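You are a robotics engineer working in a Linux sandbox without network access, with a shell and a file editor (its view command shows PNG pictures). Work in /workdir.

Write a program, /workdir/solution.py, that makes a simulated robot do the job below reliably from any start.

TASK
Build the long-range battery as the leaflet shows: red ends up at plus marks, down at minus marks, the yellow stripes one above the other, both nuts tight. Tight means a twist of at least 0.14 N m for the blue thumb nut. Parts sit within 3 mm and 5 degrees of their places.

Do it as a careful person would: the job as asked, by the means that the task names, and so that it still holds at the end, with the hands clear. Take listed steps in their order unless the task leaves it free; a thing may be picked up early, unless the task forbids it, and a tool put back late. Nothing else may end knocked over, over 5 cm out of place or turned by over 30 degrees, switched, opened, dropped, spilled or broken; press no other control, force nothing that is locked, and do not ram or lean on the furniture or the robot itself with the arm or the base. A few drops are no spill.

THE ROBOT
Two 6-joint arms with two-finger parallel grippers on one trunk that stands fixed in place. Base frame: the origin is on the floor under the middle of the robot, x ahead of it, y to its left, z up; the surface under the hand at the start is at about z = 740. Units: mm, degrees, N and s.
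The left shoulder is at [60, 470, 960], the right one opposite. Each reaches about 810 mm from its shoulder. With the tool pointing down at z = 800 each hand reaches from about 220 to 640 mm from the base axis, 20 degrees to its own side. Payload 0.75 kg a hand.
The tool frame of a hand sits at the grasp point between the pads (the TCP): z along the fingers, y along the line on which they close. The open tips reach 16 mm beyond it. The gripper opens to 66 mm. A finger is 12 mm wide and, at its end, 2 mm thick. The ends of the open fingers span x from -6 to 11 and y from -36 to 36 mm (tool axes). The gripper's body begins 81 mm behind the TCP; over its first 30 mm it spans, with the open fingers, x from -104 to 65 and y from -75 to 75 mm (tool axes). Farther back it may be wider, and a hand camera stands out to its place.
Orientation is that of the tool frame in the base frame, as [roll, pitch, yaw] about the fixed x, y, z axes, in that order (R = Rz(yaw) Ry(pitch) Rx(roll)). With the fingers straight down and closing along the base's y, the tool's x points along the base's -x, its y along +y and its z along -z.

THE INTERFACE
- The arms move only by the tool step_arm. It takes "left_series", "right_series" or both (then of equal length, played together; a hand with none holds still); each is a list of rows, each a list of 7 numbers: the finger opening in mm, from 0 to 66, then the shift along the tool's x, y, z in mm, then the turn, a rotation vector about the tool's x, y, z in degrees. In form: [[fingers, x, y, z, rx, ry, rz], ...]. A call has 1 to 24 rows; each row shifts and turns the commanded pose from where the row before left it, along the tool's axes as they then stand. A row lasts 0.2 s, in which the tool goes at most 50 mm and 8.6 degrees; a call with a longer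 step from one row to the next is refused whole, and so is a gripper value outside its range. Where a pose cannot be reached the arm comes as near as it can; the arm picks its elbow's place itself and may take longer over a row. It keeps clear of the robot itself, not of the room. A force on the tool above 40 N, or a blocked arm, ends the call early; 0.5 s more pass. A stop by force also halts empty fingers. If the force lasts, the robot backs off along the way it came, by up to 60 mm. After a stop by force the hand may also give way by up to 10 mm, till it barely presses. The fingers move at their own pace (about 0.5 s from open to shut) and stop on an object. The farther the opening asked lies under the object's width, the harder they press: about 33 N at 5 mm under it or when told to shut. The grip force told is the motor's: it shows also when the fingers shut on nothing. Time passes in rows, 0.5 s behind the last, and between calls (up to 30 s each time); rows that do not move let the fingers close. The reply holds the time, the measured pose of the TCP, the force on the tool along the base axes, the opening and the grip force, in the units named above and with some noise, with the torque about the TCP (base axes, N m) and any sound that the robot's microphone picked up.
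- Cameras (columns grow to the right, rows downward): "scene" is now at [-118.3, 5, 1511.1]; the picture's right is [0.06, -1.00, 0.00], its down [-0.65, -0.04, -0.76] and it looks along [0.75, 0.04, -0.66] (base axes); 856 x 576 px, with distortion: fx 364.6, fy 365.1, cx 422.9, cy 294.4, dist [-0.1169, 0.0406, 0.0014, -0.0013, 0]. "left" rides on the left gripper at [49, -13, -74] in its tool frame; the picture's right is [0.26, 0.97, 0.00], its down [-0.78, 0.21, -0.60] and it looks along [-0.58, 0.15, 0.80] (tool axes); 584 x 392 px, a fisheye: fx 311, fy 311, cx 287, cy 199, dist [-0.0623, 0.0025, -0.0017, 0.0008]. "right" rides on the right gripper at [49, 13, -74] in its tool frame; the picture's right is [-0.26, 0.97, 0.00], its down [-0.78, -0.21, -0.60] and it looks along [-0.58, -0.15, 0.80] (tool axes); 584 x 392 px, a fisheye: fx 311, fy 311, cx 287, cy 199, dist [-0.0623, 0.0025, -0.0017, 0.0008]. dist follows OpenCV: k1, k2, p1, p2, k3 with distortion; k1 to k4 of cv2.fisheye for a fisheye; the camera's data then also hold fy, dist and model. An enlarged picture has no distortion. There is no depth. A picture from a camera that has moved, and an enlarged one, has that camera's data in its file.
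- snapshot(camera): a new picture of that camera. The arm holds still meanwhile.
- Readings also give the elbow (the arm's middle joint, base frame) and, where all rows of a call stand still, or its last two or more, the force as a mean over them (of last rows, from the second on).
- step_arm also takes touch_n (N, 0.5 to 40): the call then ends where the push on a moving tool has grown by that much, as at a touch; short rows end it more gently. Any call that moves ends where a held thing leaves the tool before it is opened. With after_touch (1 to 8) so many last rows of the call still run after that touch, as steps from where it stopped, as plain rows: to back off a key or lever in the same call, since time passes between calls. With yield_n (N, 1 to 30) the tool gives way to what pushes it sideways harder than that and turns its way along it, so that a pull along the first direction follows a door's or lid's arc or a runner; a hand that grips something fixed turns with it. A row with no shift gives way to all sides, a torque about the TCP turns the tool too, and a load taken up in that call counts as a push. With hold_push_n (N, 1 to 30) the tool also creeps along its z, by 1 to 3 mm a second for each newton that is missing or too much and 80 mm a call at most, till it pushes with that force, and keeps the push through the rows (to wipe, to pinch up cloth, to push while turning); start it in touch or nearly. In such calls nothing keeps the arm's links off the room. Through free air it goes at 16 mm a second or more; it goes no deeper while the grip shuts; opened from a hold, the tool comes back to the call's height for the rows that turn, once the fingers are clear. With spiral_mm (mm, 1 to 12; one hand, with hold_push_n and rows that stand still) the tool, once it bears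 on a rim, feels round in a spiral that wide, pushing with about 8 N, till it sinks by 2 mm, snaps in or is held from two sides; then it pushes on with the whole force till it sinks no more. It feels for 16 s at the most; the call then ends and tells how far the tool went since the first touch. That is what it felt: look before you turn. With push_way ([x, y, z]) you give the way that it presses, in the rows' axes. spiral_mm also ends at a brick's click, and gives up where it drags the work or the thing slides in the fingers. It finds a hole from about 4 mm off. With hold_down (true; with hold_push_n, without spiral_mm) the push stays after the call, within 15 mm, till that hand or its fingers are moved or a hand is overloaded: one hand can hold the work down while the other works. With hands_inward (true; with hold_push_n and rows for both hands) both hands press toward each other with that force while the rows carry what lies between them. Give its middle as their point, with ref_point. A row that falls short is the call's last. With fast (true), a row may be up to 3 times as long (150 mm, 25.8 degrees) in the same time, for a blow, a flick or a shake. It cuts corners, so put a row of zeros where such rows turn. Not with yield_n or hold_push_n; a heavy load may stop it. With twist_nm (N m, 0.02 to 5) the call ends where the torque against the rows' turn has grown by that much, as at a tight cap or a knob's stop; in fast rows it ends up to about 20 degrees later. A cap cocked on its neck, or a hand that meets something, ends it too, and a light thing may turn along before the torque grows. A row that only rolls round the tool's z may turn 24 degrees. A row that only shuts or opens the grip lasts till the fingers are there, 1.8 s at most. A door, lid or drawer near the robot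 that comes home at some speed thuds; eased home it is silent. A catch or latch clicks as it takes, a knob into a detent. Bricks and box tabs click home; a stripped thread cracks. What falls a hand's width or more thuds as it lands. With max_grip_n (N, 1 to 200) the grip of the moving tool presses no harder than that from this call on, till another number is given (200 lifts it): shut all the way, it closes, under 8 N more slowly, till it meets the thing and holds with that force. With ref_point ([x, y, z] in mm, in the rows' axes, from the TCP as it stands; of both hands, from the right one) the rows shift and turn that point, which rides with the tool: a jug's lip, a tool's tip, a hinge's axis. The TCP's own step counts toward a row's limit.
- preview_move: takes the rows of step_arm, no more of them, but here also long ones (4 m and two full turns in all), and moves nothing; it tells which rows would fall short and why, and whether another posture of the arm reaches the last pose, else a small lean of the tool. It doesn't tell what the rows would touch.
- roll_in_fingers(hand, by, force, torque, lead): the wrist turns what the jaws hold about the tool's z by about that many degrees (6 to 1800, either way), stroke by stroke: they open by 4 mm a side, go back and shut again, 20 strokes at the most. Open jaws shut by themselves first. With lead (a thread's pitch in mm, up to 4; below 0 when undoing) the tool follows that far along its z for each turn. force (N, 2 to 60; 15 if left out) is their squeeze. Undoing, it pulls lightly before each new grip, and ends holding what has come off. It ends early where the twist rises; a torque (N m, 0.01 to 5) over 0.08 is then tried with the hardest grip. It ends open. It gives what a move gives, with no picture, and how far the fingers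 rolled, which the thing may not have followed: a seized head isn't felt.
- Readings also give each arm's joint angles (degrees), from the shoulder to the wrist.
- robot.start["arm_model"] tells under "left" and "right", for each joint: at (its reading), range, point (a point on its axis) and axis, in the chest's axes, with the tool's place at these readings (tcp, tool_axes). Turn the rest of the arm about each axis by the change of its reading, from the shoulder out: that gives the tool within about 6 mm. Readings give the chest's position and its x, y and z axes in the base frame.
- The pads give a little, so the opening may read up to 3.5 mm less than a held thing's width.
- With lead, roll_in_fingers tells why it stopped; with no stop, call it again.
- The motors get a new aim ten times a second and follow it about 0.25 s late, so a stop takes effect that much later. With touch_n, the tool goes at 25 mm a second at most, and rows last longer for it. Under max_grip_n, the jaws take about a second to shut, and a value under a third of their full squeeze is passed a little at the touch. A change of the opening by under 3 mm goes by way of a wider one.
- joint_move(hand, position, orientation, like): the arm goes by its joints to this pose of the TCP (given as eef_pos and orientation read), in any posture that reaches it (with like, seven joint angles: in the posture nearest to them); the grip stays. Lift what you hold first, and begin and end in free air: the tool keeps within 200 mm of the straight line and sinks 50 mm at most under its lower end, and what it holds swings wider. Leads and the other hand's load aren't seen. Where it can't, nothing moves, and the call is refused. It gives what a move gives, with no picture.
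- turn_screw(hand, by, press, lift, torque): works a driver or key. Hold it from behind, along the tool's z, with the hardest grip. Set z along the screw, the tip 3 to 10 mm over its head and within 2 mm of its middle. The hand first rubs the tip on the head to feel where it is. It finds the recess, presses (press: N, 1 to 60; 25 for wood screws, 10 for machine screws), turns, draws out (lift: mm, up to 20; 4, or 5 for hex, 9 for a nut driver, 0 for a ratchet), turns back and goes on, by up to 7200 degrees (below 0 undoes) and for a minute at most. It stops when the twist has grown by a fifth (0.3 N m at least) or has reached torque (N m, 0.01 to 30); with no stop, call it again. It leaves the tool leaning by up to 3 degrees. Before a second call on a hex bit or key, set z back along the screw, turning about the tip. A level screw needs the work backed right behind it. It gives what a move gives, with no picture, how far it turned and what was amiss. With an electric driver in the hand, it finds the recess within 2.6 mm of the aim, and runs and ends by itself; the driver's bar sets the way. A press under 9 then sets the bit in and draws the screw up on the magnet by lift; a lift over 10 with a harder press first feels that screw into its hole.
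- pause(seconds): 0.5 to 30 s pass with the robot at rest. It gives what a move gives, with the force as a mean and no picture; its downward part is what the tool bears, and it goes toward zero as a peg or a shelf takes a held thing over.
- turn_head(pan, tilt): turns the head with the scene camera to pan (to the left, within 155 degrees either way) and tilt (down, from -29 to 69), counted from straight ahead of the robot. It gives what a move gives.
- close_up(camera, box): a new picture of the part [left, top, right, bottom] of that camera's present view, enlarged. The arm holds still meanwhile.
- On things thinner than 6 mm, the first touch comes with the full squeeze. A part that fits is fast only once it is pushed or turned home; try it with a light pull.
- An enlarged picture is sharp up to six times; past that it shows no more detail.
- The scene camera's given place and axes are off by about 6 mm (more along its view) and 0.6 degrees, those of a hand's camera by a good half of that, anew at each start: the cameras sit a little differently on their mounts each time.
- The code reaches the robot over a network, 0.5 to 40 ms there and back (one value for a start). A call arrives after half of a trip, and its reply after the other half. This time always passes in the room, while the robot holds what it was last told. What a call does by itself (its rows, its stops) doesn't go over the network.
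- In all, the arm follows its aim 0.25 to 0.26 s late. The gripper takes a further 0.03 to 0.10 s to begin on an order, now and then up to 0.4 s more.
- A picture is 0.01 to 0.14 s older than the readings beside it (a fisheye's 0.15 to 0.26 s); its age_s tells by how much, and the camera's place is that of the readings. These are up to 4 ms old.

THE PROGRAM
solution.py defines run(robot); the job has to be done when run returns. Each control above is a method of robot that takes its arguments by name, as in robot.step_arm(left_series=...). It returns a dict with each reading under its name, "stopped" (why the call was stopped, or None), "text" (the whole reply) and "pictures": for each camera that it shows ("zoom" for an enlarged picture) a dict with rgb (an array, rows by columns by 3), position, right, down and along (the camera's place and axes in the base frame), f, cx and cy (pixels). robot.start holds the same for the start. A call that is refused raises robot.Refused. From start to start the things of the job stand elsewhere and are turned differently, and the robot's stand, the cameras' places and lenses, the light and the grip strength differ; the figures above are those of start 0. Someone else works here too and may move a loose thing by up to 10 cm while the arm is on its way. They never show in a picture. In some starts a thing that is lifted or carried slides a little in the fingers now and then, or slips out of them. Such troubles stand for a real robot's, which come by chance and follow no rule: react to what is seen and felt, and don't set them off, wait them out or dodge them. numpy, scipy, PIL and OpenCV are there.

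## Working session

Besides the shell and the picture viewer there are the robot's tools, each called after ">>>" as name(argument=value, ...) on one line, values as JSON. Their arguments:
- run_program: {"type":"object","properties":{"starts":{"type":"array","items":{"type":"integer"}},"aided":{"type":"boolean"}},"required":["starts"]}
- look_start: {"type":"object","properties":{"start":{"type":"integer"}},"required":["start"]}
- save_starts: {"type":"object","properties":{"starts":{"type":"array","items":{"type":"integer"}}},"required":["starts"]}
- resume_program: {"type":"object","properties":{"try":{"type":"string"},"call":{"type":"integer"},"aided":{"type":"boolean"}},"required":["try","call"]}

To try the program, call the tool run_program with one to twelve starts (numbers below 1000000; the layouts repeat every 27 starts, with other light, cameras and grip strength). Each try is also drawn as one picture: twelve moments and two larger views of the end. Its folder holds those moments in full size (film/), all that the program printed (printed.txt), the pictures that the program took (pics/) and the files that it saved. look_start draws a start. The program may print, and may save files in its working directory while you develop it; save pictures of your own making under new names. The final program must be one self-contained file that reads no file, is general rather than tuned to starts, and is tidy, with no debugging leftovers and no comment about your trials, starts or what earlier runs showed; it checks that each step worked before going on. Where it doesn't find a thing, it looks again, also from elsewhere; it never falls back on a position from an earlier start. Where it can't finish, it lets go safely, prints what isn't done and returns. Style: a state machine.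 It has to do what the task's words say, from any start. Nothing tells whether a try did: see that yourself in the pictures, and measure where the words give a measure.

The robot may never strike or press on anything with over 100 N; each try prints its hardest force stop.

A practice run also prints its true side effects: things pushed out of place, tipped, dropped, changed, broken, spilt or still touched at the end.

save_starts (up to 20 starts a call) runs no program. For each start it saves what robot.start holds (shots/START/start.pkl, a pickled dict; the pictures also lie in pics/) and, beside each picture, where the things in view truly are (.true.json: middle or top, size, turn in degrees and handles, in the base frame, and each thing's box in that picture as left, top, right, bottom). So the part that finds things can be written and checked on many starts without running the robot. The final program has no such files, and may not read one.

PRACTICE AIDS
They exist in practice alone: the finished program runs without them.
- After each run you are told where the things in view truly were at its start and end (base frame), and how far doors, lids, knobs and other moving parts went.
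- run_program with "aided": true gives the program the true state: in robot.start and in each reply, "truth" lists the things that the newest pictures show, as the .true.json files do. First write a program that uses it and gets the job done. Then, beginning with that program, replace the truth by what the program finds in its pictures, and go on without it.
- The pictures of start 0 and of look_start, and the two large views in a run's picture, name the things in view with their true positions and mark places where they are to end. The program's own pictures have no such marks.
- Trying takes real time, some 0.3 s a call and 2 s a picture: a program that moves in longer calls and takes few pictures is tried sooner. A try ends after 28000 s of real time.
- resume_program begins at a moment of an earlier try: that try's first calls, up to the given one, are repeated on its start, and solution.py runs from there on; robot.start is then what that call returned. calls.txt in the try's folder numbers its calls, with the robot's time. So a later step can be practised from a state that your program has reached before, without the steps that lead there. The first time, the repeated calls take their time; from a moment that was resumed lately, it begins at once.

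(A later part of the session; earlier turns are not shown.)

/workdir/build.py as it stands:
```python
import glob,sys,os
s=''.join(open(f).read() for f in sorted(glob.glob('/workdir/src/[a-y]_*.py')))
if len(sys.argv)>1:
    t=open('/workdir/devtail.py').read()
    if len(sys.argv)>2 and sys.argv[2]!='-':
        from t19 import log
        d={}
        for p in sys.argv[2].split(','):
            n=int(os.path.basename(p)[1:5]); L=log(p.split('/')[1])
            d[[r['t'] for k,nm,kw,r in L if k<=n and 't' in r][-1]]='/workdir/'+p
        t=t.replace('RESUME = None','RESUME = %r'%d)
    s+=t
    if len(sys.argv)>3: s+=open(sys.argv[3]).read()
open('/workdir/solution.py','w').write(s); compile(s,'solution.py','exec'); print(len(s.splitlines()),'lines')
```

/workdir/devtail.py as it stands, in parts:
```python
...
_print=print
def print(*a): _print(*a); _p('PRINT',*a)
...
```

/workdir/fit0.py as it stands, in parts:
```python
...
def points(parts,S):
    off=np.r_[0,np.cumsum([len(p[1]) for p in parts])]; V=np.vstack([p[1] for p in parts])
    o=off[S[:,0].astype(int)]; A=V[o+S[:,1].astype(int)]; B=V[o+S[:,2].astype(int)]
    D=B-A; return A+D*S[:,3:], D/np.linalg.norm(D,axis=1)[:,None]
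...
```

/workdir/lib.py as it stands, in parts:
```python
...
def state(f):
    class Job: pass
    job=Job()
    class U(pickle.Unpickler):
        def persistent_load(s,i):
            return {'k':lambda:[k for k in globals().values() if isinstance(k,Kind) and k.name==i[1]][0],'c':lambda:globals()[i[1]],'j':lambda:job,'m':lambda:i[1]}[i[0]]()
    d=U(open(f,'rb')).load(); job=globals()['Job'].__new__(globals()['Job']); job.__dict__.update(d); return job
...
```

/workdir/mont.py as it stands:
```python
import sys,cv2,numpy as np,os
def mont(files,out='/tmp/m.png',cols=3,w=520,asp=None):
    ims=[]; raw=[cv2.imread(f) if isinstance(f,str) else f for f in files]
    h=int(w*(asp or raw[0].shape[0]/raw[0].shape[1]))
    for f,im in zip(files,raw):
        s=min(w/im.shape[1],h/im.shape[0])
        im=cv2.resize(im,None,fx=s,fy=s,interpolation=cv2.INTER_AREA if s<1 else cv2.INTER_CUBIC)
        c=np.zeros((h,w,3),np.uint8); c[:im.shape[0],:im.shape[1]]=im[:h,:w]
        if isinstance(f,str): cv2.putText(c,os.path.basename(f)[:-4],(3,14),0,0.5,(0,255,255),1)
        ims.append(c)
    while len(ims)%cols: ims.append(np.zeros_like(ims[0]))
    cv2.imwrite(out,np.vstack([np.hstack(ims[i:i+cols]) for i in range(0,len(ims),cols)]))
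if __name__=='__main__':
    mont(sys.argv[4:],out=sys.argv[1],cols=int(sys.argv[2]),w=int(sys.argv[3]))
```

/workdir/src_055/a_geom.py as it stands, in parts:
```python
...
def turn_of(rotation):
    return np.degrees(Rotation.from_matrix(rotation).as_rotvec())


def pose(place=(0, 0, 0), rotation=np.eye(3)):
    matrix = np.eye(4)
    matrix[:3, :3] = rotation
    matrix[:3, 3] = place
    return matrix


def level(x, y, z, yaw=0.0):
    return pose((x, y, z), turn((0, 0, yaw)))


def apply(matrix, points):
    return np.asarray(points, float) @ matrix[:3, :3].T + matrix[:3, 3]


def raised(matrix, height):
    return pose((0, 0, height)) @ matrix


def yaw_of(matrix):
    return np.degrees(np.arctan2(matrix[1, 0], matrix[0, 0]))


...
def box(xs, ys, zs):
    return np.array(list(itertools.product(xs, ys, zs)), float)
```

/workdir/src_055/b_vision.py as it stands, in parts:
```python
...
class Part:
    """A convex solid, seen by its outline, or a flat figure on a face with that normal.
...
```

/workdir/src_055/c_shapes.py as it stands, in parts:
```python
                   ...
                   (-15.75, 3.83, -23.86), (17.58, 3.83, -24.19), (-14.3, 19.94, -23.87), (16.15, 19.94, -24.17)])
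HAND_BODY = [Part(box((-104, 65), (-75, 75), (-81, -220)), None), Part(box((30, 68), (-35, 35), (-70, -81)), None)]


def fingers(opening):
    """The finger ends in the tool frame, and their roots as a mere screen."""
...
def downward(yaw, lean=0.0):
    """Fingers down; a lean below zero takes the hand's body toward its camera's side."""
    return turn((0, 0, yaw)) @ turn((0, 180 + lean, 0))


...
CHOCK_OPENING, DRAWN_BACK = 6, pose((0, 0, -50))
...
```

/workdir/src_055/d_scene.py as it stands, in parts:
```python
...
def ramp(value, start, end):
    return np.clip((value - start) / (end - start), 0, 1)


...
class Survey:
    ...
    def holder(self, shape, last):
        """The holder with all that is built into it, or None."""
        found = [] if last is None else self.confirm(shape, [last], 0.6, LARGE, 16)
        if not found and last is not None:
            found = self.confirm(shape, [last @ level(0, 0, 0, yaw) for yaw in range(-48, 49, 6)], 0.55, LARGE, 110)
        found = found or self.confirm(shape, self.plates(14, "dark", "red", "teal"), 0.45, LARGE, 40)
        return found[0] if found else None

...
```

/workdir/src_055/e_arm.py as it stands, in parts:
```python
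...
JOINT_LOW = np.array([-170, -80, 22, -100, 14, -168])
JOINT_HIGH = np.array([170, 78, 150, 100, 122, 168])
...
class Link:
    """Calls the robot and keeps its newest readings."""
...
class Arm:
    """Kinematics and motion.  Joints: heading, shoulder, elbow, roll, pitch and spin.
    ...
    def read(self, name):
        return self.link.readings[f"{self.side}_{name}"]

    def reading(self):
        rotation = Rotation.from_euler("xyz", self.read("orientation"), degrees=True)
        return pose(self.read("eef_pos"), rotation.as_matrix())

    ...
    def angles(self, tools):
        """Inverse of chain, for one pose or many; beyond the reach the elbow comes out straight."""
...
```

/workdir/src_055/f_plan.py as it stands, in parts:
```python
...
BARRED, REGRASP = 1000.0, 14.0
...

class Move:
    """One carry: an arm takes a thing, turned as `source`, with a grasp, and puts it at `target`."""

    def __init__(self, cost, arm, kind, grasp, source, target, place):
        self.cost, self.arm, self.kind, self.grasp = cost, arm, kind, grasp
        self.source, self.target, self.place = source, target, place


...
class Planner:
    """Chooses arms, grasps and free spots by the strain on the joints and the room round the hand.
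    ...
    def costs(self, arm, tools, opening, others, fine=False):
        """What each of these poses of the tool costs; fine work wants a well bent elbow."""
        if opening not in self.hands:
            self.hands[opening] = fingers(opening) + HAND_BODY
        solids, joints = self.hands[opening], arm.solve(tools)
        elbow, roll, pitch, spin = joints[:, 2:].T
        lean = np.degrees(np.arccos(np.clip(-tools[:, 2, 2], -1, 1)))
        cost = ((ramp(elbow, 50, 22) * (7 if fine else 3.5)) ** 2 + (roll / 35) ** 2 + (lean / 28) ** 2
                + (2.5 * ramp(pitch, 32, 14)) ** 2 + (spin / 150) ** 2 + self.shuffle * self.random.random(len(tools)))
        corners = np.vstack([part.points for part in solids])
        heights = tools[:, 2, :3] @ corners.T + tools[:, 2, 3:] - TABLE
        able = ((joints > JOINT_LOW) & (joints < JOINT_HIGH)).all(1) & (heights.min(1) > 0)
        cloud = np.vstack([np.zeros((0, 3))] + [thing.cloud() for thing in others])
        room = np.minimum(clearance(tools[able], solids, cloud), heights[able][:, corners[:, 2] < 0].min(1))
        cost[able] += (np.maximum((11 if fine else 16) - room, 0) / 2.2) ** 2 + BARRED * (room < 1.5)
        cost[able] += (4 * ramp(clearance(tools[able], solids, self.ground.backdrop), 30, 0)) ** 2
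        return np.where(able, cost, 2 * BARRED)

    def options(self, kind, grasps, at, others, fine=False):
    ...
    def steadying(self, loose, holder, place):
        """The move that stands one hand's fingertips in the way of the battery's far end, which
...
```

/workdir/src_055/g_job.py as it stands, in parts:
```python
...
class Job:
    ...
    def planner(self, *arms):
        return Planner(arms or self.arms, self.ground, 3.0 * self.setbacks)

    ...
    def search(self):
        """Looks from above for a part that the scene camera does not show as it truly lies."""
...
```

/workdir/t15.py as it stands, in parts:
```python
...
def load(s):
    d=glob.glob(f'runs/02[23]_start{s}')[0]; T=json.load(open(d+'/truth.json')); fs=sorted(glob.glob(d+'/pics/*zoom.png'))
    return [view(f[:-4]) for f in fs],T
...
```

View /tmp/m.png

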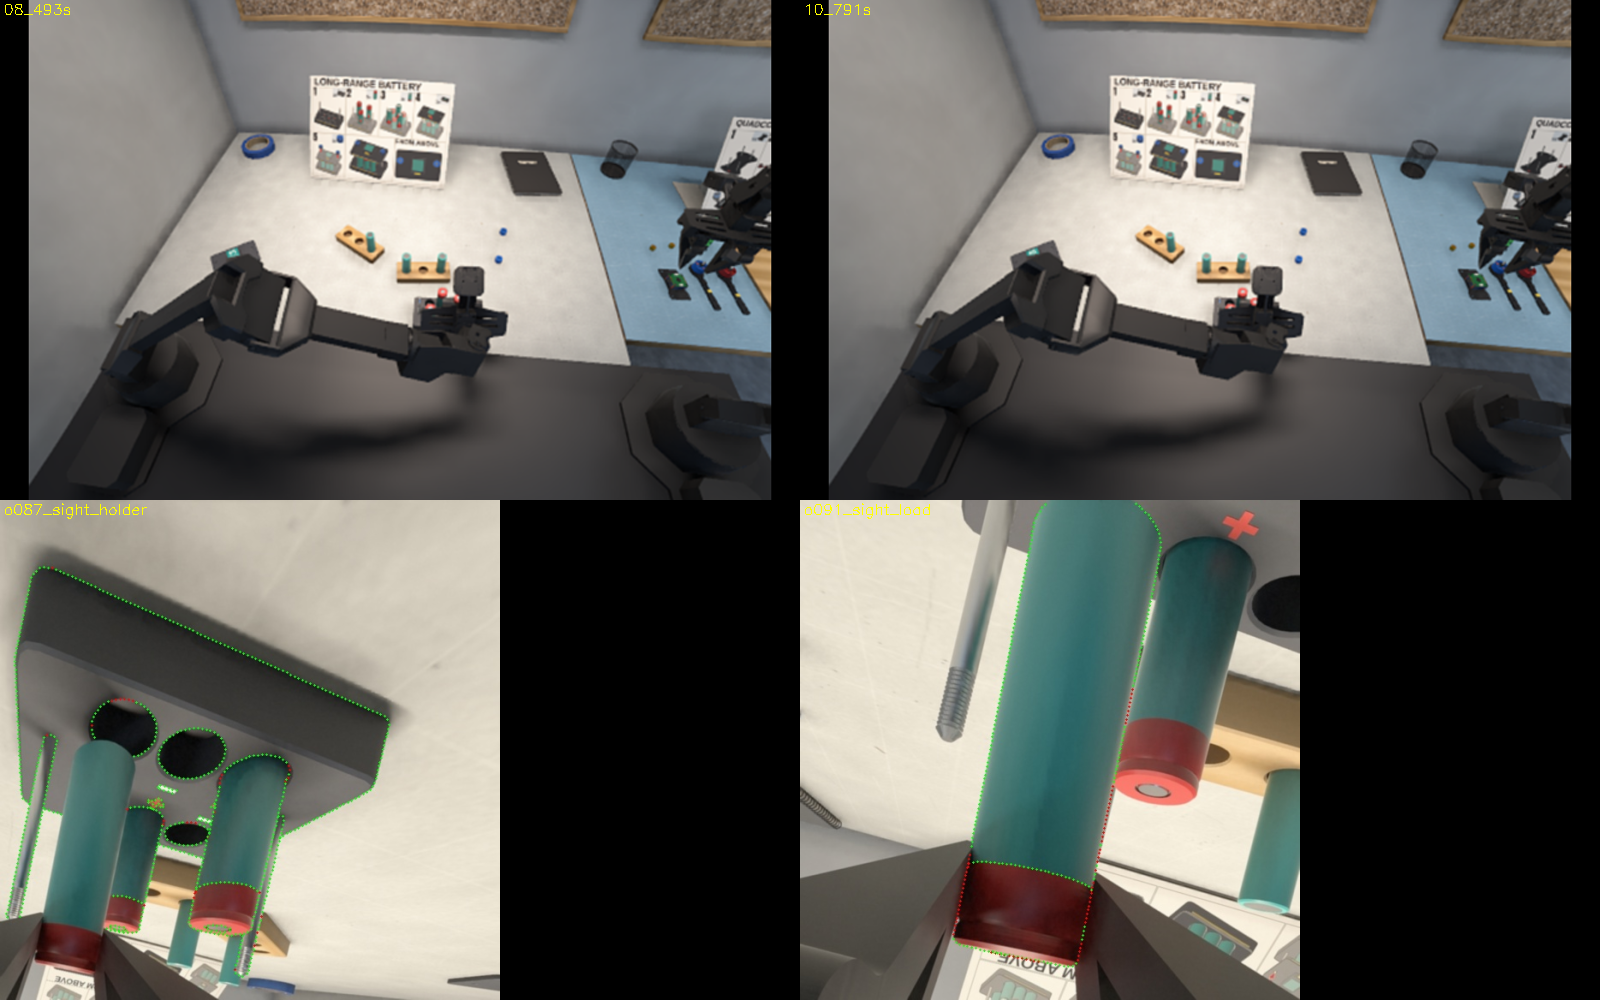

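```bash
cd /workdir && cat > xprobe.py <<'EOF'

def run(robot):
    link = Link(robot); arms = [Arm(link, s) for s in ('left', 'right')]
    rng = np.random.default_rng(1); out = []
    while len(out) < 420:
        arm = arms[int(rng.random() < 0.3)]; side = np.sign(arm.shoulder[1])
        x, y = rng.uniform(215, 400), side * rng.uniform(-150, 420)
        lean = rng.uniform(-75, 45) if rng.random() < 0.3 else rng.uniform(-75, -15)
        yaw = -side * rng.uniform(-50, 130)
        spin = rng.uniform(0, 360) if rng.random() < 0.25 else 0
        top = pose((x, y, 880), downward(yaw, lean)) @ level(0, 0, 0, spin)
        js = arm.angles(np.array([top, raised(top, -138)]))
        if not ((js > JOINT_LOW) & (js < JOINT_HIGH)).all(): continue
        step = inv(arm.reading()) @ top
        down = top[:3, :3].T @ (0, 0, -6.0)
        rows = [[30.0, *map(float, step[:3, 3]), *map(float, turn_of(step[:3, :3]))]] + [[30.0, *map(float, down), 0., 0., 0.]] * 23
        try: text = robot.preview_move(**{arm.side + '_series': rows})['text']
        except robot.Refused as e: text = 'REFUSED ' + str(e)
        out.append((arm.side, top, text))
    pickle.dump(out, open('probe.pkl', 'wb'))
    for o in out[:6]: _print(o[2][:400])
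EOF
python3 build.py dev - xprobe.py
```

```text
2002 lines
```

>>> run_program(starts=[0], aided=true)

```text
start 0: the program ran to its end; ended at 1 s after 420 calls; force stops 0; side effects: none; picture: runs/058_start0/film.png
truly, at the start (base frame, mm): cell holder middle [559.0, 0.0, 784.0], turned -148.0 degrees; teal cell middle [456.0, 40.0, 775.0], turned -110.0 degrees; teal cell middle [320.0, -43.0, 780.0], turned -125.0 degrees; teal cell middle [594.0, 200.0, 775.0], turned 113.0 degrees; teal cell middle [369.0, 26.0, 780.0], turned -125.0 degrees; teal cell middle [576.0, 271.0, 775.0], turned -139.0 degrees; teal cell middle [400.0, 206.0, 780.0], turned -61.0 degrees; contact lid middle [563.0, 441.0, 751.0], turned 102.0 degrees; blue thumb nut middle [459.0, -111.0, 747.0], turned 9.0 degrees; blue thumb nut middle [404.0, -144.0, 747.0], turned 75.0 degrees; cell rack middle [379.0, 243.0, 750.0], turned -61.0 degrees; cell rack middle [344.0, -9.0, 750.0], turned -125.0 degrees
truly, at the end (base frame, mm): cell holder middle [559.0, 0.0, 784.0], turned -148.0 degrees; teal cell middle [456.0, 40.0, 775.0], turned -110.0 degrees; teal cell middle [320.0, -43.0, 780.0], turned -125.0 degrees; teal cell middle [594.0, 200.0, 775.0], turned 113.0 degrees; teal cell middle [369.0, 26.0, 780.0], turned -125.0 degrees; teal cell middle [576.0, 271.0, 775.0], turned -139.0 degrees; teal cell middle [400.0, 206.0, 780.0], turned -61.0 degrees; contact lid middle [563.0, 441.0, 751.0], turned 102.0 degrees; blue thumb nut middle [459.0, -111.0, 747.0], turned 9.0 degrees; blue thumb nut middle [404.0, -144.0, 747.0], turned 75.0 degrees; cell rack middle [379.0, 243.0, 750.0], turned -61.0 degrees; cell rack middle [344.0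, -9.0, 750.0], turned -125.0 degrees
every row is in reach
every row is in reach
every row is in reach
every row is in reach
every row is in reach
every row is in reach
```

```bash
cd /workdir && cp solution_054.py solution.py; ls runs | tail -2
```

```text
057_start43
058_start0
```

```bash
cd /workdir && cat > t50.py <<'EOF'
from lib import *
import re,collections
D=pickle.load(open('runs/058_start0/probe.pkl','rb'))
print(collections.Counter(re.sub(r'[\d.]+','#',t)[:110] for s,p,t in D).most_common(8))
for s,p,t in [d for d in D if 'body' in d[2]][:3]: print(t[:500])
rows=[]
for s,p,t in D:
    m=re.search(r"row (\d+)[^\n]{0,60}robot's body",t)
    if m:
        k=int(m.group(1)); q=raised(p,-6*(k-1))
        lean=np.degrees(np.arccos(-p[2,2]))
        rows.append((s,k,q))
        print(s,k,q[:3,3],'lean %.0f'%lean,'cam',apply(q,(49,0,-74)),'back',apply(q,(-104,0,-96)),'wrist',apply(q,(0,0,-200)))
EOF
python3 t50.py | cut -c1-500 | head -90
```

```text
[('every row is in reach', 309), ('left hand would fall short: row #, #, #, #, #, #, #, #, #, #, #, #, #, #, #, #, #, #, #, #, #, #, #, # (row #:', 15), ("left hand would fall short: row #, #, #, #, #, #, #, #, #, #, #, #, # (row #: the arm would meet the robot's b", 8), ("left hand would fall short: row #, #, #, #, #, #, #, #, #, #, # (row #: the arm would meet the robot's body; s", 5), ("left hand would fall short: row #, #, #, #, #, #, #, #, #, #, #, # (row #: the arm would meet the robot's b
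left hand would fall short: row 5, 6, 7, 8, 9, 10, 11, 12, 13, 14, 15, 16, 17, 18, 19, 20, 21, 22, 23, 24 (row 5: the arm would meet the robot's body; short by 5.0 mm and 0.0 degrees; no clear posture reaches the last pose from here; it does with the tool turned by [-7.0, 16.0, -24.0] degrees about the base axes)
right hand would fall short: row 11, 12, 13, 14, 15, 16, 17, 18, 19, 20, 21, 22, 23, 24 (row 11: the arm would meet the robot's body; short by 7.0 mm and 0.0 degrees; no clear posture reaches the last pose from here)
right hand would fall short: row 21, 22, 23, 24 (row 21: the arm would meet the robot's body; short by 6.0 mm and 0.0 degrees; no clear posture reaches the last pose from here; it does with the tool turned by [-12.0, 3.0, 8.0] degrees about the base axes)
left 5 [252.22 413.28 856.  ] lean 53 cam [215.43 493.91 860.76] back [245.96 427.02 996.73] wrist [185.56 559.38 975.21]
right 11 [239.81 123.79 820.  ] lean 52 cam [179.08  59.44 826.97] back [231.87 115.37 961.06] wrist [131.66   9.2  943.18]
right 21 [230.14  26.62 760.  ] lean 47 cam [258.97 -56.09 774.32] back [230.07  26.82 901.53] wrist [ 278.44 -111.96  895.87]
right 22 [286.55 -43.34 754.  ] lean 50 cam [214.53   7.52 764.22] back [281.33 -39.66 895.39] wrist [161.63  44.88 882.89]
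left 23 [215.51  58.53 748.  ] lean 2 cam [169.49  49.2  823.31] back [319.13  83.63 841.09] wrist [220.21  62.71 947.9 ]
left 10 [281.82 165.62 826.  ] lean 75 cam [203.08 135.73 798.  ] back [220.54 142.36 951.44] wrist [101.32  97.1  878.18]
left 14 [242.17 404.87 802.  ] lean 32 cam [245.77 405.72 890.68] back [182.36 279.32 828.28] wrist [200.94 307.07 971.51]
left 14 [222.21 -73.83 802.  ] lean 39 cam [139.36 -90.37 829.19] back [243.07 -69.67 941.93] wrist [ 99.72 -98.29 958.2 ]
left 21 [236.27 -78.01 760.  ] lean 26 cam [248.15  -2.68 805.4 ] back [ 228.17 -129.41  891.62] wrist [249.79   7.73 940.18]
left 6 [217.85  22.54 850.  ] lean 65 cam [133.14  45.28 836.39] back [175.56  33.89 984.59] wrist [ 42.34  69.64 933.54]
right 15 [ 222.21 -142.22  796.  ] lean 39 cam [ 247.87 -222.69  823.23] back [ 215.73 -121.88  935.92] wrist [ 260.13 -261.14  952.26]
left 15 [250.84  48.21 796.  ] lean 36 cam [174.93  81.89 827.31] back [276.53  36.8  934.71] wrist [143.81  95.7  958.14]
left 13 [219.86 -70.14 808.  ] lean 34 cam [147.72 -30.54 841.25] back [247.34 -85.23 946.02] wrist [120.58 -15.64 972.84]
left 16 [215.02 -28.78 790.  ] lean 9 cam [159.1   -8.32 855.81] back [298.05 -59.17 900.51] wrist [186.84 -18.47 987.74]
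right 12 [ 335.48 -170.64  814.  ] lean 74 cam [ 253.21 -151.41  786.83] back [ 272.86 -156.    940.08] wrist [ 147.99 -126.81  868.07]
right 14 [224.7  -85.09 802.  ] lean 25 cam [156.91 -50.98 848.01] back [ 272.12 -108.95  933.2 ] wrist [148.46 -46.73 982.87]
right 15 [276.95 -19.59 796.  ] lean 40 cam [192.94 -33.71 820.89] back [294.17 -16.69 936.45] wrist [149.63 -40.99 948.75]
left 17 [266.05 -14.3  784.  ] lean 35 cam [197.41  31.49 816.7 ] back [291.38 -31.19 922.22] wrist [170.93  49.15 948.09]
right 13 [240.35  26.48 808.  ] lean 41 cam [158.39   1.37 831.01] back [254.08  30.69 948.8 ] wrist [113.73 -12.32 957.87]
right 18 [ 304.83 -156.2   778.  ] lean 64 cam [238.69 -98.19 766.29] back [ 274.11 -129.25  913.51] wrist [169.61 -37.59 865.45]
left 24 [305.38 109.5  742.  ] lean 53 cam [237.01  53.13 746.89] back [293.89 100.03 882.75] wrist [181.61   7.46 861.45]
left 17 [229.33 -81.78 784.  ] lean 14 cam [253.63 -20.61 843.53] back [ 200.92 -153.28  902.8 ] wrist [247.65 -35.68 977.75]
left 12 [248.74  19.56 814.  ] lean 46 cam [165.83  45.44 832.27] back [245.8   -9.99 952.38] wrist [107.34  39.62 954.02]
right 12 [239.18  -9.09 814.  ] lean 46 cam [160.5  -47.11 829.53] back [241.13  -8.14 955.52] wrist [108.75 -72.13 951.89]
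left 8 [218.82 112.14 838.  ] lean 30 cam [166.53 144.33 902.08] back [212.44  -1.99 921.46] wrist [ 126.06   75.93 1011.45]
left 13 [ 296.27 -109.66  808.  ] lean 44 cam [302.4  -63.64 883.64] back [158.72 -85.5  830.99] wrist [197.84 -13.37 953.05]
left 13 [ 220.62 -120.47  808.  ] lean 19 cam [173.16 -68.75 862.31] back [ 266.33 -170.28  932.34] wrist [177.14 -73.09 997.38]
right 24 [289.42 -55.59 742.  ] lean 52 cam [224.46   4.47 749.15] back [281.13 -47.92 883.08] wrist [173.91  51.21 865.5 ]
right 18 [ 232.46 -248.56  778.  ] lean 13 cam [ 230.14 -279.55  861.13] back [ 241.62 -125.96  848.12] wrist [ 235.81 -203.66  972.87]
left 14 [ 300.82 -129.29  802.  ] lean 42 cam [291.96 -85.08 878.45] back [ 163.89 -154.79  827.15] wrist [177.75 -75.28 950.11]
left 12 [231.85 -17.37 814.  ] lean 47 cam [146.14 -34.51 829.38] back [233.74 -16.99 955.52] wrist [ 89.57 -45.83 951.65]
left 11 [237.84  67.51 820.  ] lean 44 cam [232.57  51.67 907.17] back [193.1  -66.71 815.95] wrist [193.62 -65.13 963.02]
right 12 [ 306.08 -408.72  814.  ] lean 75 cam [ 222.66 -380.39  803.25] back [ 308.11 -298.29  902.51] wrist [ 167.76 -273.92  865.92]
left 21 [ 246.7  -107.74  760.  ] lean 19 cam [ 179.72 -113.52  817.95] back [313.32 -62.06 876.22] wrist [187.01 -81.33 949.05]
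left 8 [ 239.36 -121.8   838.  ] lean 62 cam [157.99 -87.38 829.59] back [ 206.43 -107.87  974.94] wrist [ 76.84 -53.05 932.13]
right 11 [ 252.26 -108.63  820.  ] lean 50 cam [ 167.55 -133.24  829.81] back [ 245.49 -110.59  961.36] wrist [ 104.82 -151.47  948.17]
left 2 [222.61 163.57 874.  ] lean 66 cam [174.09 139.53 944.32] back [173.9   39.46 826.52] wrist [102.73  25.15 954.43]
left 14 [253.56  18.2  802.  ] lean 39 cam [182.    63.66 828.23] back [270.18   7.64 942.16] wrist [146.65  86.12 956.77]
right 12 [ 233.66 -103.31  814.  ] lean 45 cam [151.21 -75.62 831.66] back [ 239.   -105.1   955.42] wrist [ 99.57 -58.28 955.39]
left 7 [246.07 389.1  844.  ] lean 69 cam [240.1  475.52 824.72] back [242.45 441.41 975.46] wrist [233.2  575.42 915.55]
left 12 [ 220.43 -104.39  814.  ] lean 36 cam [161.77 -45.72 845.54] back [ 240.58 -124.54  952.64] wrist [137.96 -21.91 976.47]
right 15 [ 222.72 -113.59  796.  ] lean 24 cam [ 253.51 -181.5   844.14] back [199.28 -61.88 925.65] wrist [ 255.84 -186.64  979.21]
left 22 [246.32 131.11 754.  ] lean 25 cam [249.84 206.61 800.52] back [243.81  77.19 884.84] wrist [250.24 215.14 935.45]
left 4 [241.1  356.35 862.  ] lean 69 cam [152.43 352.88 860.7 ] back [221.15 252.64 956.22] wrist [ 76.59 268.55 934.29]
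left 17 [233.05  83.   784.  ] lean 3 cam [223.96 126.56 860.8 ] back [255.41 -24.24 873.61] wrist [235.49  71.3  983.64]
right 19 [252.14 -83.76 772.  ] lean 16 cam [ 240.51 -119.93  852.21] back [218.84  32.94 844.83] wrist [206.31 -52.2  964.1 ]
left 14 [222.5   96.58 802.  ] lean 26 cam [146.81  97.28 848.35] back [274.37  67.62 930.46] wrist [136.54  74.86 981.27]
left 11 [227.5   -1.27 820.  ] lean 52 cam [144.65 -32.38 826.63] back [216.15  -5.53 961.01] wrist [ 79.54 -56.82 942.56]
left 19 [340.88   0.48 772.  ] lean 62 cam [252.5   -0.34 763.88] back [305.56   0.15 909.06] wrist [164.72  -1.16 866.7 ]
left 12 [254.06 -45.58 814.  ] lean 41 cam [243.54   8.59 883.52] back [125.9  -87.98 856.53] wrist [135.13  11.77 964.22]
left 23 [ 275.81 -102.55  748.  ] lean 37 cam [220.68 -39.9  778.21] back [ 293.16 -122.28  887.07] wrist [197.05 -13.05 908.58]
left 13 [227.54 219.15 808.  ] lean 7 cam [238.95 270.24 879.67] back [181.39 129.46 907.28] wrist [ 210.2   233.96 1006.7 ]
right 11 [216.42  -7.16 820.  ] lean 6 cam [198.96 -44.13 898.77] back [264.91  95.55 904.45] wrist [ 225.46   11.99 1018.88]
left 17 [268.78 159.69 784.  ] lean 46 cam [202.83 102.68 800.66] back [271.81 162.31 925.48] wrist [160.55  66.13 923.76]
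left 7 [215.91  14.36 844.  ] lean 39 cam [144.09  30.96 893.42] back [226.46 -92.74 935.94] wrist [103.77 -42.43 999.56]
right 15 [238.79  77.56 796.  ] lean 29 cam [181.67  23.47 837.1 ] back [271.2  108.25 930.31] wrist [168.6   11.09 971.08]
left 12 [217.99 -23.47 814.  ] lean 44 cam [133.25 -42.23 832.58] back [224.94 -21.93 955.36] wrist [ 81.35 -53.72 956.88]
right 6 [ 229.2  -129.43  850.  ] lean 66 cam [ 144.3  -107.92  835.61] back [ 185.6  -118.38  984.2 ] wrist [ 52.34 -84.61 931.92]
right 13 [233.01  90.79 808.  ] lean 35 cam [188.69  20.95 840.17] back [248.84 115.74 946.42] wrist [171.18  -6.65 971.35]
right 12 [ 224.15 -399.85  814.  ] lean 14 cam [ 237.96 -426.73  897.45] back [ 167.63 -289.87  882.85] wrist [ 202.65 -358.02 1008.39]
left 13 [272.87 -56.11 808.  ] lean 36 cam [245.28  -7.01 876.59] back [ 184.61 -148.93  868.23] wrist [156.84 -47.1  970.65]
left 16 [268.81 -67.97 790.  ] lean 37 cam [186.86 -85.84 819.01] back [292.54 -62.79 929.44] wrist [150.09 -93.86 948.86]
left 1 [215.17  91.18 880.  ] lean 72 cam [165.99  64.01 948.71] back [ 92.24  70.36 813.01] wrist [ 35.53  29.15 942.3 ]
left 12 [232.43 238.63 814.  ] lean 30 cam [235.59 243.32 902.57] back [155.45 124.11 845.48] wrist [176.89 156.   987.45]
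left 17 [354.62  -4.49 784.  ] lean 68 cam [267.68  -0.48 766.61] back [305.11  -2.21 916.57] wrist [169.66   4.04 859.61]
left 4 [248.67   2.99 862.  ] lean 73 cam [163.6    2.25 836.69] back [187.15   2.46 989.46] wrist [ 57.36   1.34 920.29]
right 18 [269.8   63.45 778.  ] lean 29 cam [190.77  65.26 818.34] back [313.15  62.45 912.73] wrist [171.49  65.7  952.15]
right 11 [ 263.79 -152.81  820.  ] lean 58 cam [ 185.31 -111.38  818.42] back [ 241.58 -141.09  959.29] wrist [114.6  -74.05 927.43]
left 8 [262.41  95.72 838.  ] lean 61 cam [174.69 107.65 831.65] back [230.14 100.11 975.74] wrist [ 89.77 119.21 936.2 ]
left 7 [276.93  80.03 844.  ] lean 65 cam [190.62  95.9  830.75] back [234.42  87.85 978.77] wrist [ 98.55 112.83 928.3 ]
left 1 [289.13 210.94 880.  ] lean 67 cam [240.09 204.82 953.72] back [168.24 164.44 822.95] wrist [111.32 163.91 958.57]
left 18 [227.8  -27.55 778.  ] lean 43 cam [244.62  57.06 798.83] back [225.69 -38.15 919.12] wrist [254.35 106.01 924.47]
left 24 [314.02  28.87 742.  ] lean 53 cam [237.25 -15.35 747.38] back [301.79  21.83 882.83] wrist [175.58 -50.87 862.32]
right 20 [ 319.44 -194.1   766.  ] lean 54 cam [ 231.58 -182.43  770.56] back [ 304.16 -192.07  906.69] wrist [ 159.98 -172.93  884.85]
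right 4 [ 239.48 -255.68  862.  ] lean 71 cam [ 153.77 -257.58  839.04] back [ 181.5  -256.96  991.11] wrist [  49.88 -259.87  925.53]
left 10 [253.59  -8.36 826.  ] lean 56 cam [171.77 -42.74 826.03] back [232.77 -17.1  965.72] wrist [ 99.89 -72.95 936.47]
left 20 [227.94 197.38 766.  ] lean 44 cam [257.66 278.61 785.84] back [224.78 188.75 907.24] wrist [275.31 326.83 910.9 ]
left 12 [ 218.01 -113.65  814.  ] lean 41 cam [146.97 -65.84 837.34] back [ 230.38 -121.98  954.75] wrist [108.63 -40.04 964.39]
left 16 [275.49 199.17 790.  ] lean 55 cam [200.96 151.02 791.91] back [259.01 188.53 930.17] wrist [137.45 109.99 903.98]
left 12 [271.01 158.53 814.  ] lean 67 cam [199.4  108.47 798.42] back [232.65 131.71 947.57] wrist [120.57  53.37 893.43]
left 16 [242.59 -76.64 790.  ] lean 24 cam [181.05 -33.36 837.08] back [ 287.53 -108.24  920.44] wrist [174.88 -29.01 972.06]
left 16 [255.66 177.09 790.  ] lean 39 cam [291.37 142.42 863.49] back [147.56  95.67 831.44] wrist [230.13  54.59 946.02]
right 19 [294.69  83.93 772.  ] lean 57 cam [213.9   47.19 771.84] back [273.86  74.46 911.67] wrist [142.71  14.81 882.11]
left 19 [228.23 169.26 772.  ] lean 18 cam [159.27 167.09 827.84] back [298.5  171.47 894.83] wrist [168.1  167.37 962.74]
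left 23 [287.34  26.15 748.  ] lean 44 cam [204.43  51.27 767.29] back [295.27  23.75 889.29] wrist [154.53  66.39 892.03]
left 20 [317.45 280.45 766.  ] lean 61 cam [246.99 226.92 759.14] back [290.89 260.27 903.55] wrist [178.27 174.71 863.2 ]
```

```bash
cd /workdir && cat > t51.py <<'EOF'
from lib import *
import re
from scipy.optimize import differential_evolution, least_squares
D=pickle.load(open('runs/058_start0/probe.pkl','rb'))
B=[];OK=[]
for s,p,t in D:
    m=re.search(r"\(row (\d+): the arm would meet the robot's body",t)
    if m:
        k=int(m.group(1)); q=raised(p,-6*(k-1.5))
        if k>1 and abs(q[1,3])<330: B.append(q)
    elif 'every row' in t: OK.append(raised(p,-138))
B=np.array(B);OK=np.array(OK); print(len(B),len(OK))
def dist(T,pts,X,Z):
    w=pts@T[:,:3,:3].transpose(0,2,1)+T[:,None,:3,3]
    a,b=w[...,0]-X,w[...,2]-Z
    return np.hypot(a.clip(0),b.clip(0))+np.minimum(np.maximum(a,b),0)
sol=fingers(30)+HAND_BODY
corners=np.vstack([p.points for p in sol])
def fit(pts,name):
    def res(x):
        return np.r_[dist(B,pts,x[0],x[1]).min(1)-x[2],np.minimum(dist(OK,pts,x[0],x[1]).min(1)-x[2],0)]
    r=min((least_squares(res,[X,Z,10],loss='soft_l1',f_scale=3) for X in (170,200) for Z in (740,780)),key=lambda r:r.cost)
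    e=res(r.x); print(name,r.x,'boundary res pct',np.percentile(e[:len(B)],[0,5,25,50,75,95,100]),'ok viol',np.sort(e[len(B):])[:8])
    return r.x
fit(corners,'corners')
dense=np.vstack([np.linspace(p.points[:,None],p.points[None],5).reshape(-1,3) for p in sol])
fit(dense,'dense')
# spheres
def res(x):
    pts=np.array([(x[2],0,x[3]),(x[4],0,x[5]),(0,x[6],x[7]),(0,-x[6],x[7]),(0,0,0)]); rad=np.array([x[8],x[9],x[10],x[10],x[11]])
    f=lambda T:(dist(T,pts,x[0],x[1])-rad).min(1)
    return np.r_[f(B),np.minimum(f(OK),0),0.02*(x-x0)]
x0=np.array([190,780,40,-80,-80,-100,50,-90,40,40,40,30.])
r=least_squares(res,x0,loss='soft_l1',f_scale=3); e=res(r.x); print(r.x,np.percentile(e[:len(B)],[0,5,25,50,75,95,100]),np.sort(e[len(B):-12])[:8])
EOF
python3 t51.py
```

```text
82 309
corners [ 294.83  942.48 -125.37] boundary res pct [-23.5  -19.82  -3.2    1.81   9.86  24.29  30.34] ok viol [-28.2  -21.61 -20.71 -20.51 -18.15 -16.52 -15.18 -14.83]
dense [ 993.51 1661.75 -844.62] boundary res pct [-26.78 -14.3   -5.33   2.35  17.01  30.78  33.43] ok viol [-20.53 -16.24 -10.52  -9.9   -7.95  -7.64  -6.76  -6.14]
[ 165.93  812.49   54.1   -78.57  -85.16 -111.53   42.05  -95.3    20.74   39.87   49.05   56.82] [-11.74  -7.71  -2.65   0.34   3.7   12.02  50.13] [-4.03 -3.86 -3.44 -3.19 -2.12 -1.5  -0.04  0.  ]
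```

```bash
cd /workdir && cat >> t51.py <<'EOF'
print('---')
S=[s for s,p,t in D]
def model(x):
    return np.array([(x[2],0,x[3]),(x[4],0,x[5]),(0,x[6],x[7]),(0,-x[6],x[7]),(0,0,x[12]),(x[13],0,x[14])]),np.array([x[8],x[9],x[10],x[10],x[11],x[15]])
def res(x):
    pts,rad=model(x)
    f=lambda T:(dist(T,pts,x[0],x[1])-rad).min(1)
    return np.r_[f(B),np.minimum(f(OK),0),0.02*(x-x0)]
x0=np.array([180,800,45,-80,-80,-100,50,-90,30,40,40,30.,-10,0,-160,45])
rng=np.random.default_rng(0)
r=min((least_squares(res,x0+rng.normal(0,12,16),loss='soft_l1',f_scale=2) for _ in range(25)),key=lambda r:r.cost)
e=res(r.x); print(r.x,np.percentile(e[:len(B)],[0,5,25,50,75,95,100]),np.sort(e[len(B):-16])[:8])
pts,rad=model(r.x); print(np.c_[pts,rad]); print(np.bincount((dist(B,pts,*r.x[:2])-rad).argmin(1)))
for i in np.argsort(-e[:len(B)])[:4]: print(e[i],B[i][:3,3],B[i][:3,2],B[i][:3,0])
pickle.dump((pts,rad,r.x[:2]),open('/tmp/deck.pkl','wb'))
# logs
for f in sorted(glob.glob('runs/0[345]*/log.pkl')):
    h=open(f,'rb'); T=[];flag=[]
    while True:
        try: n,name,kw,rr=pickle.load(h)
        except Exception: break
        if name!='step_arm': continue
        s='left' if 'left_series' in kw else 'right'
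        if s+'_eef_pos' not in rr: continue
        T.append(pose(rr[s+'_eef_pos'],Rotation.from_euler('xyz',rr[s+'_orientation'],degrees=True).as_matrix())); flag.append("robot's body" in rr['text'])
    if not T: continue
    T=np.array(T);flag=np.array(flag); room=(dist(T,pts,*r.x[:2])-rad).min(1)
    if room.min()<30 or flag.any(): print(f[5:-8],len(T),'min room %.0f'%room.min(),'n<15',(room<15).sum(),'n<30',(room<30).sum(),'flags',flag.sum(),room[flag][:6].round())
EOF
python3 t51.py | sed -n '/---/,$p'
```

```text
---
[ 166.1   823.11   71.92  -89.71  -40.5   -93.97   35.29  -71.72   -0.58   57.85   45.42   54.16    1.61   -1.32 -162.08   44.09] [-7.57 -7.1  -1.88  0.12  2.    4.4   9.54] [-1.78 -1.74 -0.13  0.    0.    0.    0.    0.  ]
[[  71.92    0.    -89.71   -0.58]
 [ -40.5     0.    -93.97   57.85]
 [   0.     35.29  -71.72   45.42]
 [   0.    -35.29  -71.72   45.42]
 [   0.      0.      1.61   54.16]
 [  -1.32    0.   -162.08   44.09]]
[16  6 16 19 13 12]
9.542033244356617 [ 275.81 -102.55  751.  ] [ 0.39 -0.45 -0.8 ] [-0.53  0.6  -0.6 ]
7.420147502047797 [227.54 219.15 811.  ] [ 0.09 -0.07 -0.99] [ 0.36  0.93 -0.04]
6.115639487361811 [266.05 -14.3  787.  ] [ 0.48 -0.32 -0.82] [-0.68  0.46 -0.57]
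5.815505149765492 [ 319.44 -194.1   769.  ] [ 0.8  -0.11 -0.59] [-0.59  0.08 -0.8 ]
030_start0 516 min room 24 n<15 0 n<30 1 flags 0 []
030_start3 585 min room 22 n<15 0 n<30 1 flags 0 []
037_start1 494 min room 26 n<15 0 n<30 3 flags 0 []
037_start3 436 min room 23 n<15 0 n<30 1 flags 0 []
037_start4 525 min room 29 n<15 0 n<30 1 flags 0 []
040_start7 145 min room 24 n<15 0 n<30 1 flags 0 []
040_start8 713 min room 22 n<15 0 n<30 1 flags 0 []
042_start4 796 min room 6 n<15 204 n<30 412 flags 0 []
044_start0 404 min room 16 n<15 0 n<30 1 flags 0 []
044_start12 413 min room 4 n<15 1 n<30 13 flags 0 []
044_start14 502 min room 17 n<15 0 n<30 3 flags 0 []
044_start16 367 min room 6 n<15 30 n<30 32 flags 0 []
044_start2 1177 min room 29 n<15 0 n<30 3 flags 0 []
044_start6 526 min room 12 n<15 7 n<30 32 flags 0 []
044_start7 381 min room 24 n<15 0 n<30 1 flags 0 []
044_start8 533 min room 23 n<15 0 n<30 1 flags 0 []
045_start8 443 min room 22 n<15 0 n<30 27 flags 0 []
049_start8 6 min room 21 n<15 0 n<30 1 flags 0 []
051_start21 544 min room -24 n<15 3 n<30 33 flags 2 [-24.  -8.]
051_start4 635 min room -14 n<15 2 n<30 5 flags 2 [-14. -14.]
051_start8 631 min room -16 n<15 4 n<30 7 flags 4 [-14.  -4. -16.  -2.]
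057_start43 250 min room 8 n<15 94 n<30 193 flags 2 [8. 9.]
```

```bash
cd /workdir && cat > t52.py <<'EOF'
from lib import *
import re
pts,rad,(X,Z)=pickle.load(open('/tmp/deck.pkl','rb'))
def dist(T,pts,X,Z):
    w=pts@T[:,:3,:3].transpose(0,2,1)+T[:,None,:3,3]
    a,b=w[...,0]-X,w[...,2]-Z
    return np.hypot(a.clip(0),b.clip(0))+np.minimum(np.maximum(a,b),0)
for run in ('051_start21','051_start4','051_start8','042_start4','044_start16'):
    h=open(f'runs/{run}/log.pkl','rb'); states=[(int(l.split()[0][1:]),l.split()[3]) for l in open(f'runs/{run}/dev.txt') if ' STATE ' in l]; c=0
    while True:
        try: n,name,kw,rr=pickle.load(h)
        except Exception: break
        if name not in('step_arm','joint_move'): continue
        s=kw.get('hand') or ('left' if 'left_series' in kw else 'right')
        T=pose(rr[s+'_eef_pos'],Rotation.from_euler('xyz',rr[s+'_orientation'],degrees=True).as_matrix())
        d=(dist(T[None],pts,X,Z)-rad)[0]
        if "robot's body" in rr['text'] or d.min()<8 and c<4:
            c+=1
            m=re.search(r"row [\d, ]+\(row[^)]*\)",rr['text'])
            print(run,n,name,[x for k,x in states if k<n][-1],s,T[:3,3],'z',T[:3,2],'x',T[:3,0],d.round(),m and m.group(0))
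EOF
python3 t52.py
```

```text
051_start21 675 step_arm steady right [ 191.4 -103.7  878.4] z [ 0.52 -0.02 -0.85] x [0.77 0.43 0.47] [169.  59.  79.  62.   6. 149.] None
051_start21 676 joint_move steady right [ 191.3 -103.3  878.5] z [ 0.52 -0.01 -0.85] x [0.77 0.43 0.47] [169.  59.  79.  63.   6. 149.] None
051_start21 679 step_arm steady right [ 192.5 -105.3  837.5] z [ 0.54 -0.02 -0.84] x [0.77 0.43 0.48] [129.  16.  38.  21. -24. 106.] row 4 (row 4: the arm would meet the robot's body; short by 14.0 mm and 0.0 degrees)
051_start21 682 step_arm steady right [ 211.2 -107.2  823.4] z [ 0.55 -0.02 -0.84] x [0.76 0.43 0.49] [122.   1.  26.   6.  -8.  91.] row 12 (row 12: the arm would meet the robot's body; short by 5.0 mm and 1.0 degrees)
051_start4 598 step_arm steady right [224.2 -22.3 811.7] z [ 0.51  0.06 -0.86] x [ 0.03 -1.   -0.05] [ 64.  14. -14.  40.   5.  83.] row 6 (row 6: the arm would meet the robot's body; short by 10.0 mm and 0.0 degrees)
051_start4 601 step_arm steady right [229.6 -18.3 812.1] z [ 0.52  0.06 -0.85] x [ 0.04 -1.   -0.05] [ 65.  14. -14.  43.  10.  83.] row 4 (row 4: the arm would meet the robot's body; short by 5.0 mm and 0.0 degrees)
051_start8 613 step_arm steady right [203.5 -89.2 835.5] z [ 0.58  0.18 -0.8 ] x [0.5  0.69 0.52] [124.   8.  37.  13. -14.  97.] row 5 (row 5: the arm would meet the robot's body; short by 13.0 mm and 0.0 degrees)
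051_start8 616 step_arm steady right [214.8 -81.4 829.6] z [ 0.59  0.19 -0.78] x [0.48 0.69 0.54] [120.   0.  34.   6.  -4.  88.] row 8 (row 8: the arm would meet the robot's body; short by 5.0 mm and 0.0 degrees)
051_start8 701 step_arm steady right [201.4 -71.  836.5] z [ 0.6   0.12 -0.79] x [0.57 0.64 0.52] [125.   9.  37.  14. -16.  97.] row 4 (row 4: the arm would meet the robot's body; short by 6.0 mm and 0.0 degrees)
051_start8 704 step_arm steady right [219.5 -65.7 827. ] z [ 0.61  0.13 -0.78] x [0.55 0.64 0.54] [120.  -2.  32.   4.   0.  86.] row 9 (row 9: the arm would meet the robot's body; short by 5.0 mm and 0.0 degrees)
042_start4 947 step_arm reach_nut left [226.8  78.5 837.8] z [-0.    0.04 -1.  ] x [-0.61 -0.79 -0.03] [104.  81.  48.  78.   8. 143.] None
042_start4 1380 step_arm reach_nut left [224.1  71.2 839.8] z [-0.    0.04 -1.  ] x [ 0.11 -0.99 -0.04] [123.  67.  46.  83.   6. 144.] None
042_start4 1381 step_arm reach_nut left [224.3  71.9 839.7] z [-0.    0.05 -1.  ] x [ 0.11 -0.99 -0.05] [123.  67.  46.  83.   6. 144.] None
042_start4 1382 step_arm reach_nut left [224.6  71.9 839.7] z [-0.    0.05 -1.  ] x [ 0.04 -1.   -0.05] [120.  68.  46.  83.   6. 144.] None
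044_start16 647 step_arm tighten right [226.3 -56.7 839.5] z [ 0.    0.03 -1.  ] x [ 0.63 -0.78 -0.02] [149.  59.  48.  79.   8. 144.] None
044_start16 651 step_arm tighten right [224.5 -55.7 839.5] z [ 0.    0.03 -1.  ] x [ 0.15 -0.99 -0.03] [126.  65.  46.  83.   6. 144.] None
044_start16 654 step_arm tighten right [223.9 -56.2 839.6] z [-0.    0.03 -1.  ] x [-0.13 -0.99 -0.03] [116.  70.  46.  83.   6. 144.] None
044_start16 657 step_arm tighten right [224.3 -56.3 839.7] z [ 0.    0.03 -1.  ] x [-0.14 -0.99 -0.03] [115.  71.  46.  83.   6. 144.] None
```

```bash
cd /workdir && cat > t53.py <<'EOF'
import pickle,glob,re,collections
for f in sorted(glob.glob('runs/0[45]*/log.pkl')):
    run=f[5:-8]
    try: states=[(int(l.split()[0][1:]),l.split()[3]) for l in open(f'runs/{run}/dev.txt') if ' STATE ' in l]
    except Exception: continue
    h=open(f,'rb'); out=[]
    while True:
        try: n,name,kw,rr=pickle.load(h)
        except Exception: break
        m=re.search(r"out of reach[^\n]*",rr.get('text',''))
        if m: out.append((n,([x for k,x in states if k<n] or ['?'])[-1],m.group(0)[45:150]))
    if out: print(run,len(out),out[:3])
EOF
python3 t53.py | cut -c1-420
python3 - <<'EOF'
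p='/workdir/src/c_shapes.py'; s=open(p).read()
s=s.replace('''HAND_BODY = [Part(box((-104, 65), (-75, 75), (-81, -220)), None), Part(box((30, 68), (-35, 35), (-70, -81)), None)]
''','''HAND_BODY = [Part(box((-104, 65), (-75, 75), (-81, -220)), None), Part(box((30, 68), (-35, 35), (-70, -81)), None)]
HAND_BALLS = np.array([(72, 0, -90, 8), (-40, 0, -94, 58), (0, 35, -72, 45), (0, -35, -72, 45), (0, 0, -162, 44)])
DECK_EDGE = np.array([166, 823])    # x and z of the robot's own front; it keeps those balls (middle, radius) off it
''')
open(p,'w').write(s)
p='/workdir/src/f_plan.py'; s=open(p).read()
s=s.replace('''class Move:''','''def deck_room(tools):
    """For each pose of the tool, how far the hand stays from the robot's own deck."""
    middles = HAND_BALLS[:, :3] @ tools[:, ::2, :3].transpose(0, 2, 1) + tools[:, None, ::2, 3]
    return (norm((middles - DECK_EDGE).clip(0), axis=2) - HAND_BALLS[:, 3]).min(1)


class Move:''',1)
s=s.replace('''        return np.where(able, cost, 2 * BARRED)
''','''        cost += (4 * ramp(deck_room(tools), 22, 4)) ** 2 + BARRED * (deck_room(tools) < 4)
        return np.where(able, cost, 2 * BARRED)
''')
open(p,'w').write(s)
EOF
cat > t54.py <<'EOF'
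from lib import *
import time,sys
real=deck_room
def none(t): return np.full(len(t),99.)
for f in sorted(glob.glob('runs/051_start*/s*_steady.pkl')):
    j=state(f); st,nut=j.screwing[0]
    if st!='tighten': continue
    out=[]
    for fn in (none,real):
        globals()['deck_room']=fn; Planner.costs.__globals__['deck_room']=fn
        m=j.planner().steadying(j.loose,j.holder,nut.pose); t=(m.source@m.grasp)
        out.append('%s c%.0f room %.0f/%.0f'%(m.arm.side,m.cost,real(t[None])[0],real((t@DRAWN_BACK)[None])[0]))
    print(f[5:],j.holder[:2,3].round(),round(yaw_of(j.holder)),out)
EOF
python3 t54.py
```

```text
048_start8 2 [(3, '?', 'n: row 22 (row 22: joint 1 at its end (1 is at the shoulder); short by 17.0 mm and 3.0 degrees)'), (5, 'survey', 'n: row 1 (row 1: joint 1 at its end (1 is at the shoulder); short by 22.0 mm and 3.0 degrees)')]
051_start21 2 [(679, 'steady', "n: row 4 (row 4: the arm would meet the robot's body; short by 14.0 mm and 0.0 degrees)"), (682, 'steady', "n: row 12 (row 12: the arm would meet the robot's body; short by 5.0 mm and 1.0 degrees)")]
051_start4 2 [(598, 'steady', "n: row 6 (row 6: the arm would meet the robot's body; short by 10.0 mm and 0.0 degrees)"), (601, 'steady', "n: row 4 (row 4: the arm would meet the robot's body; short by 5.0 mm and 0.0 degrees)")]
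051_start8 4 [(613, 'steady', "n: row 5 (row 5: the arm would meet the robot's body; short by 13.0 mm and 0.0 degrees)"), (616, 'steady', "n: row 8 (row 8: the arm would meet the robot's body; short by 5.0 mm and 0.0 degrees)"), (701, 'steady', "n: row 4 (row 4: the arm would meet the robot's body; short by 6.0 mm and 0.0 degrees)")]
057_start43 2 [(88, 'insert', "n: row 2 (row 2: the arm would meet the robot's body; short by 5.0 mm and 0.0 degrees)"), (394, 'insert', "n: row 3 (row 3: the arm would meet the robot's body; short by 4.0 mm and 0.0 degrees)")]
051_start0/s0788_steady.pkl [ 310. -180.] -93 ['right c2010 room -58/-21', 'right c3534 room -58/-21']
051_start0/s0884_steady.pkl [ 312. -172.] -101 ['left c2003 room 135/153', 'left c2003 room 135/153']
051_start11/s0571_steady.pkl [331. -53.] 159 ['left c16 room 52/68', 'left c16 room 52/68']
051_start11/s0825_steady.pkl [335. -63.] 148 ['right c17 room 130/141', 'right c17 room 130/141']
051_start21/s0673_steady.pkl [284. -57.] -90 ['right c6 room -58/-21', 'right c1530 room -58/-21']
051_start21/s0876_steady.pkl [266. -37.] -115 ['left c44 room 140/171', 'left c44 room 140/171']
051_start4/s0593_steady.pkl [336.  20.] -122 ['right c5 room -21/-26', 'right c1529 room -21/-26']
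051_start4/s0851_steady.pkl [333.  36.] -133 ['right c1096 room 201/226', 'right c1096 room 201/226']
051_start8/s0607_steady.pkl [294. -35.] 87 ['right c10 room -58/-21', 'right c1534 room -58/-21']
051_start8/s0695_steady.pkl [295. -26.] 81 ['right c12 room -58/-21', 'right c1536 room -58/-21']
051_start8/s0864_steady.pkl [299. -23.] 72 ['left c1063 room 171/203', 'left c1063 room 171/203']
```

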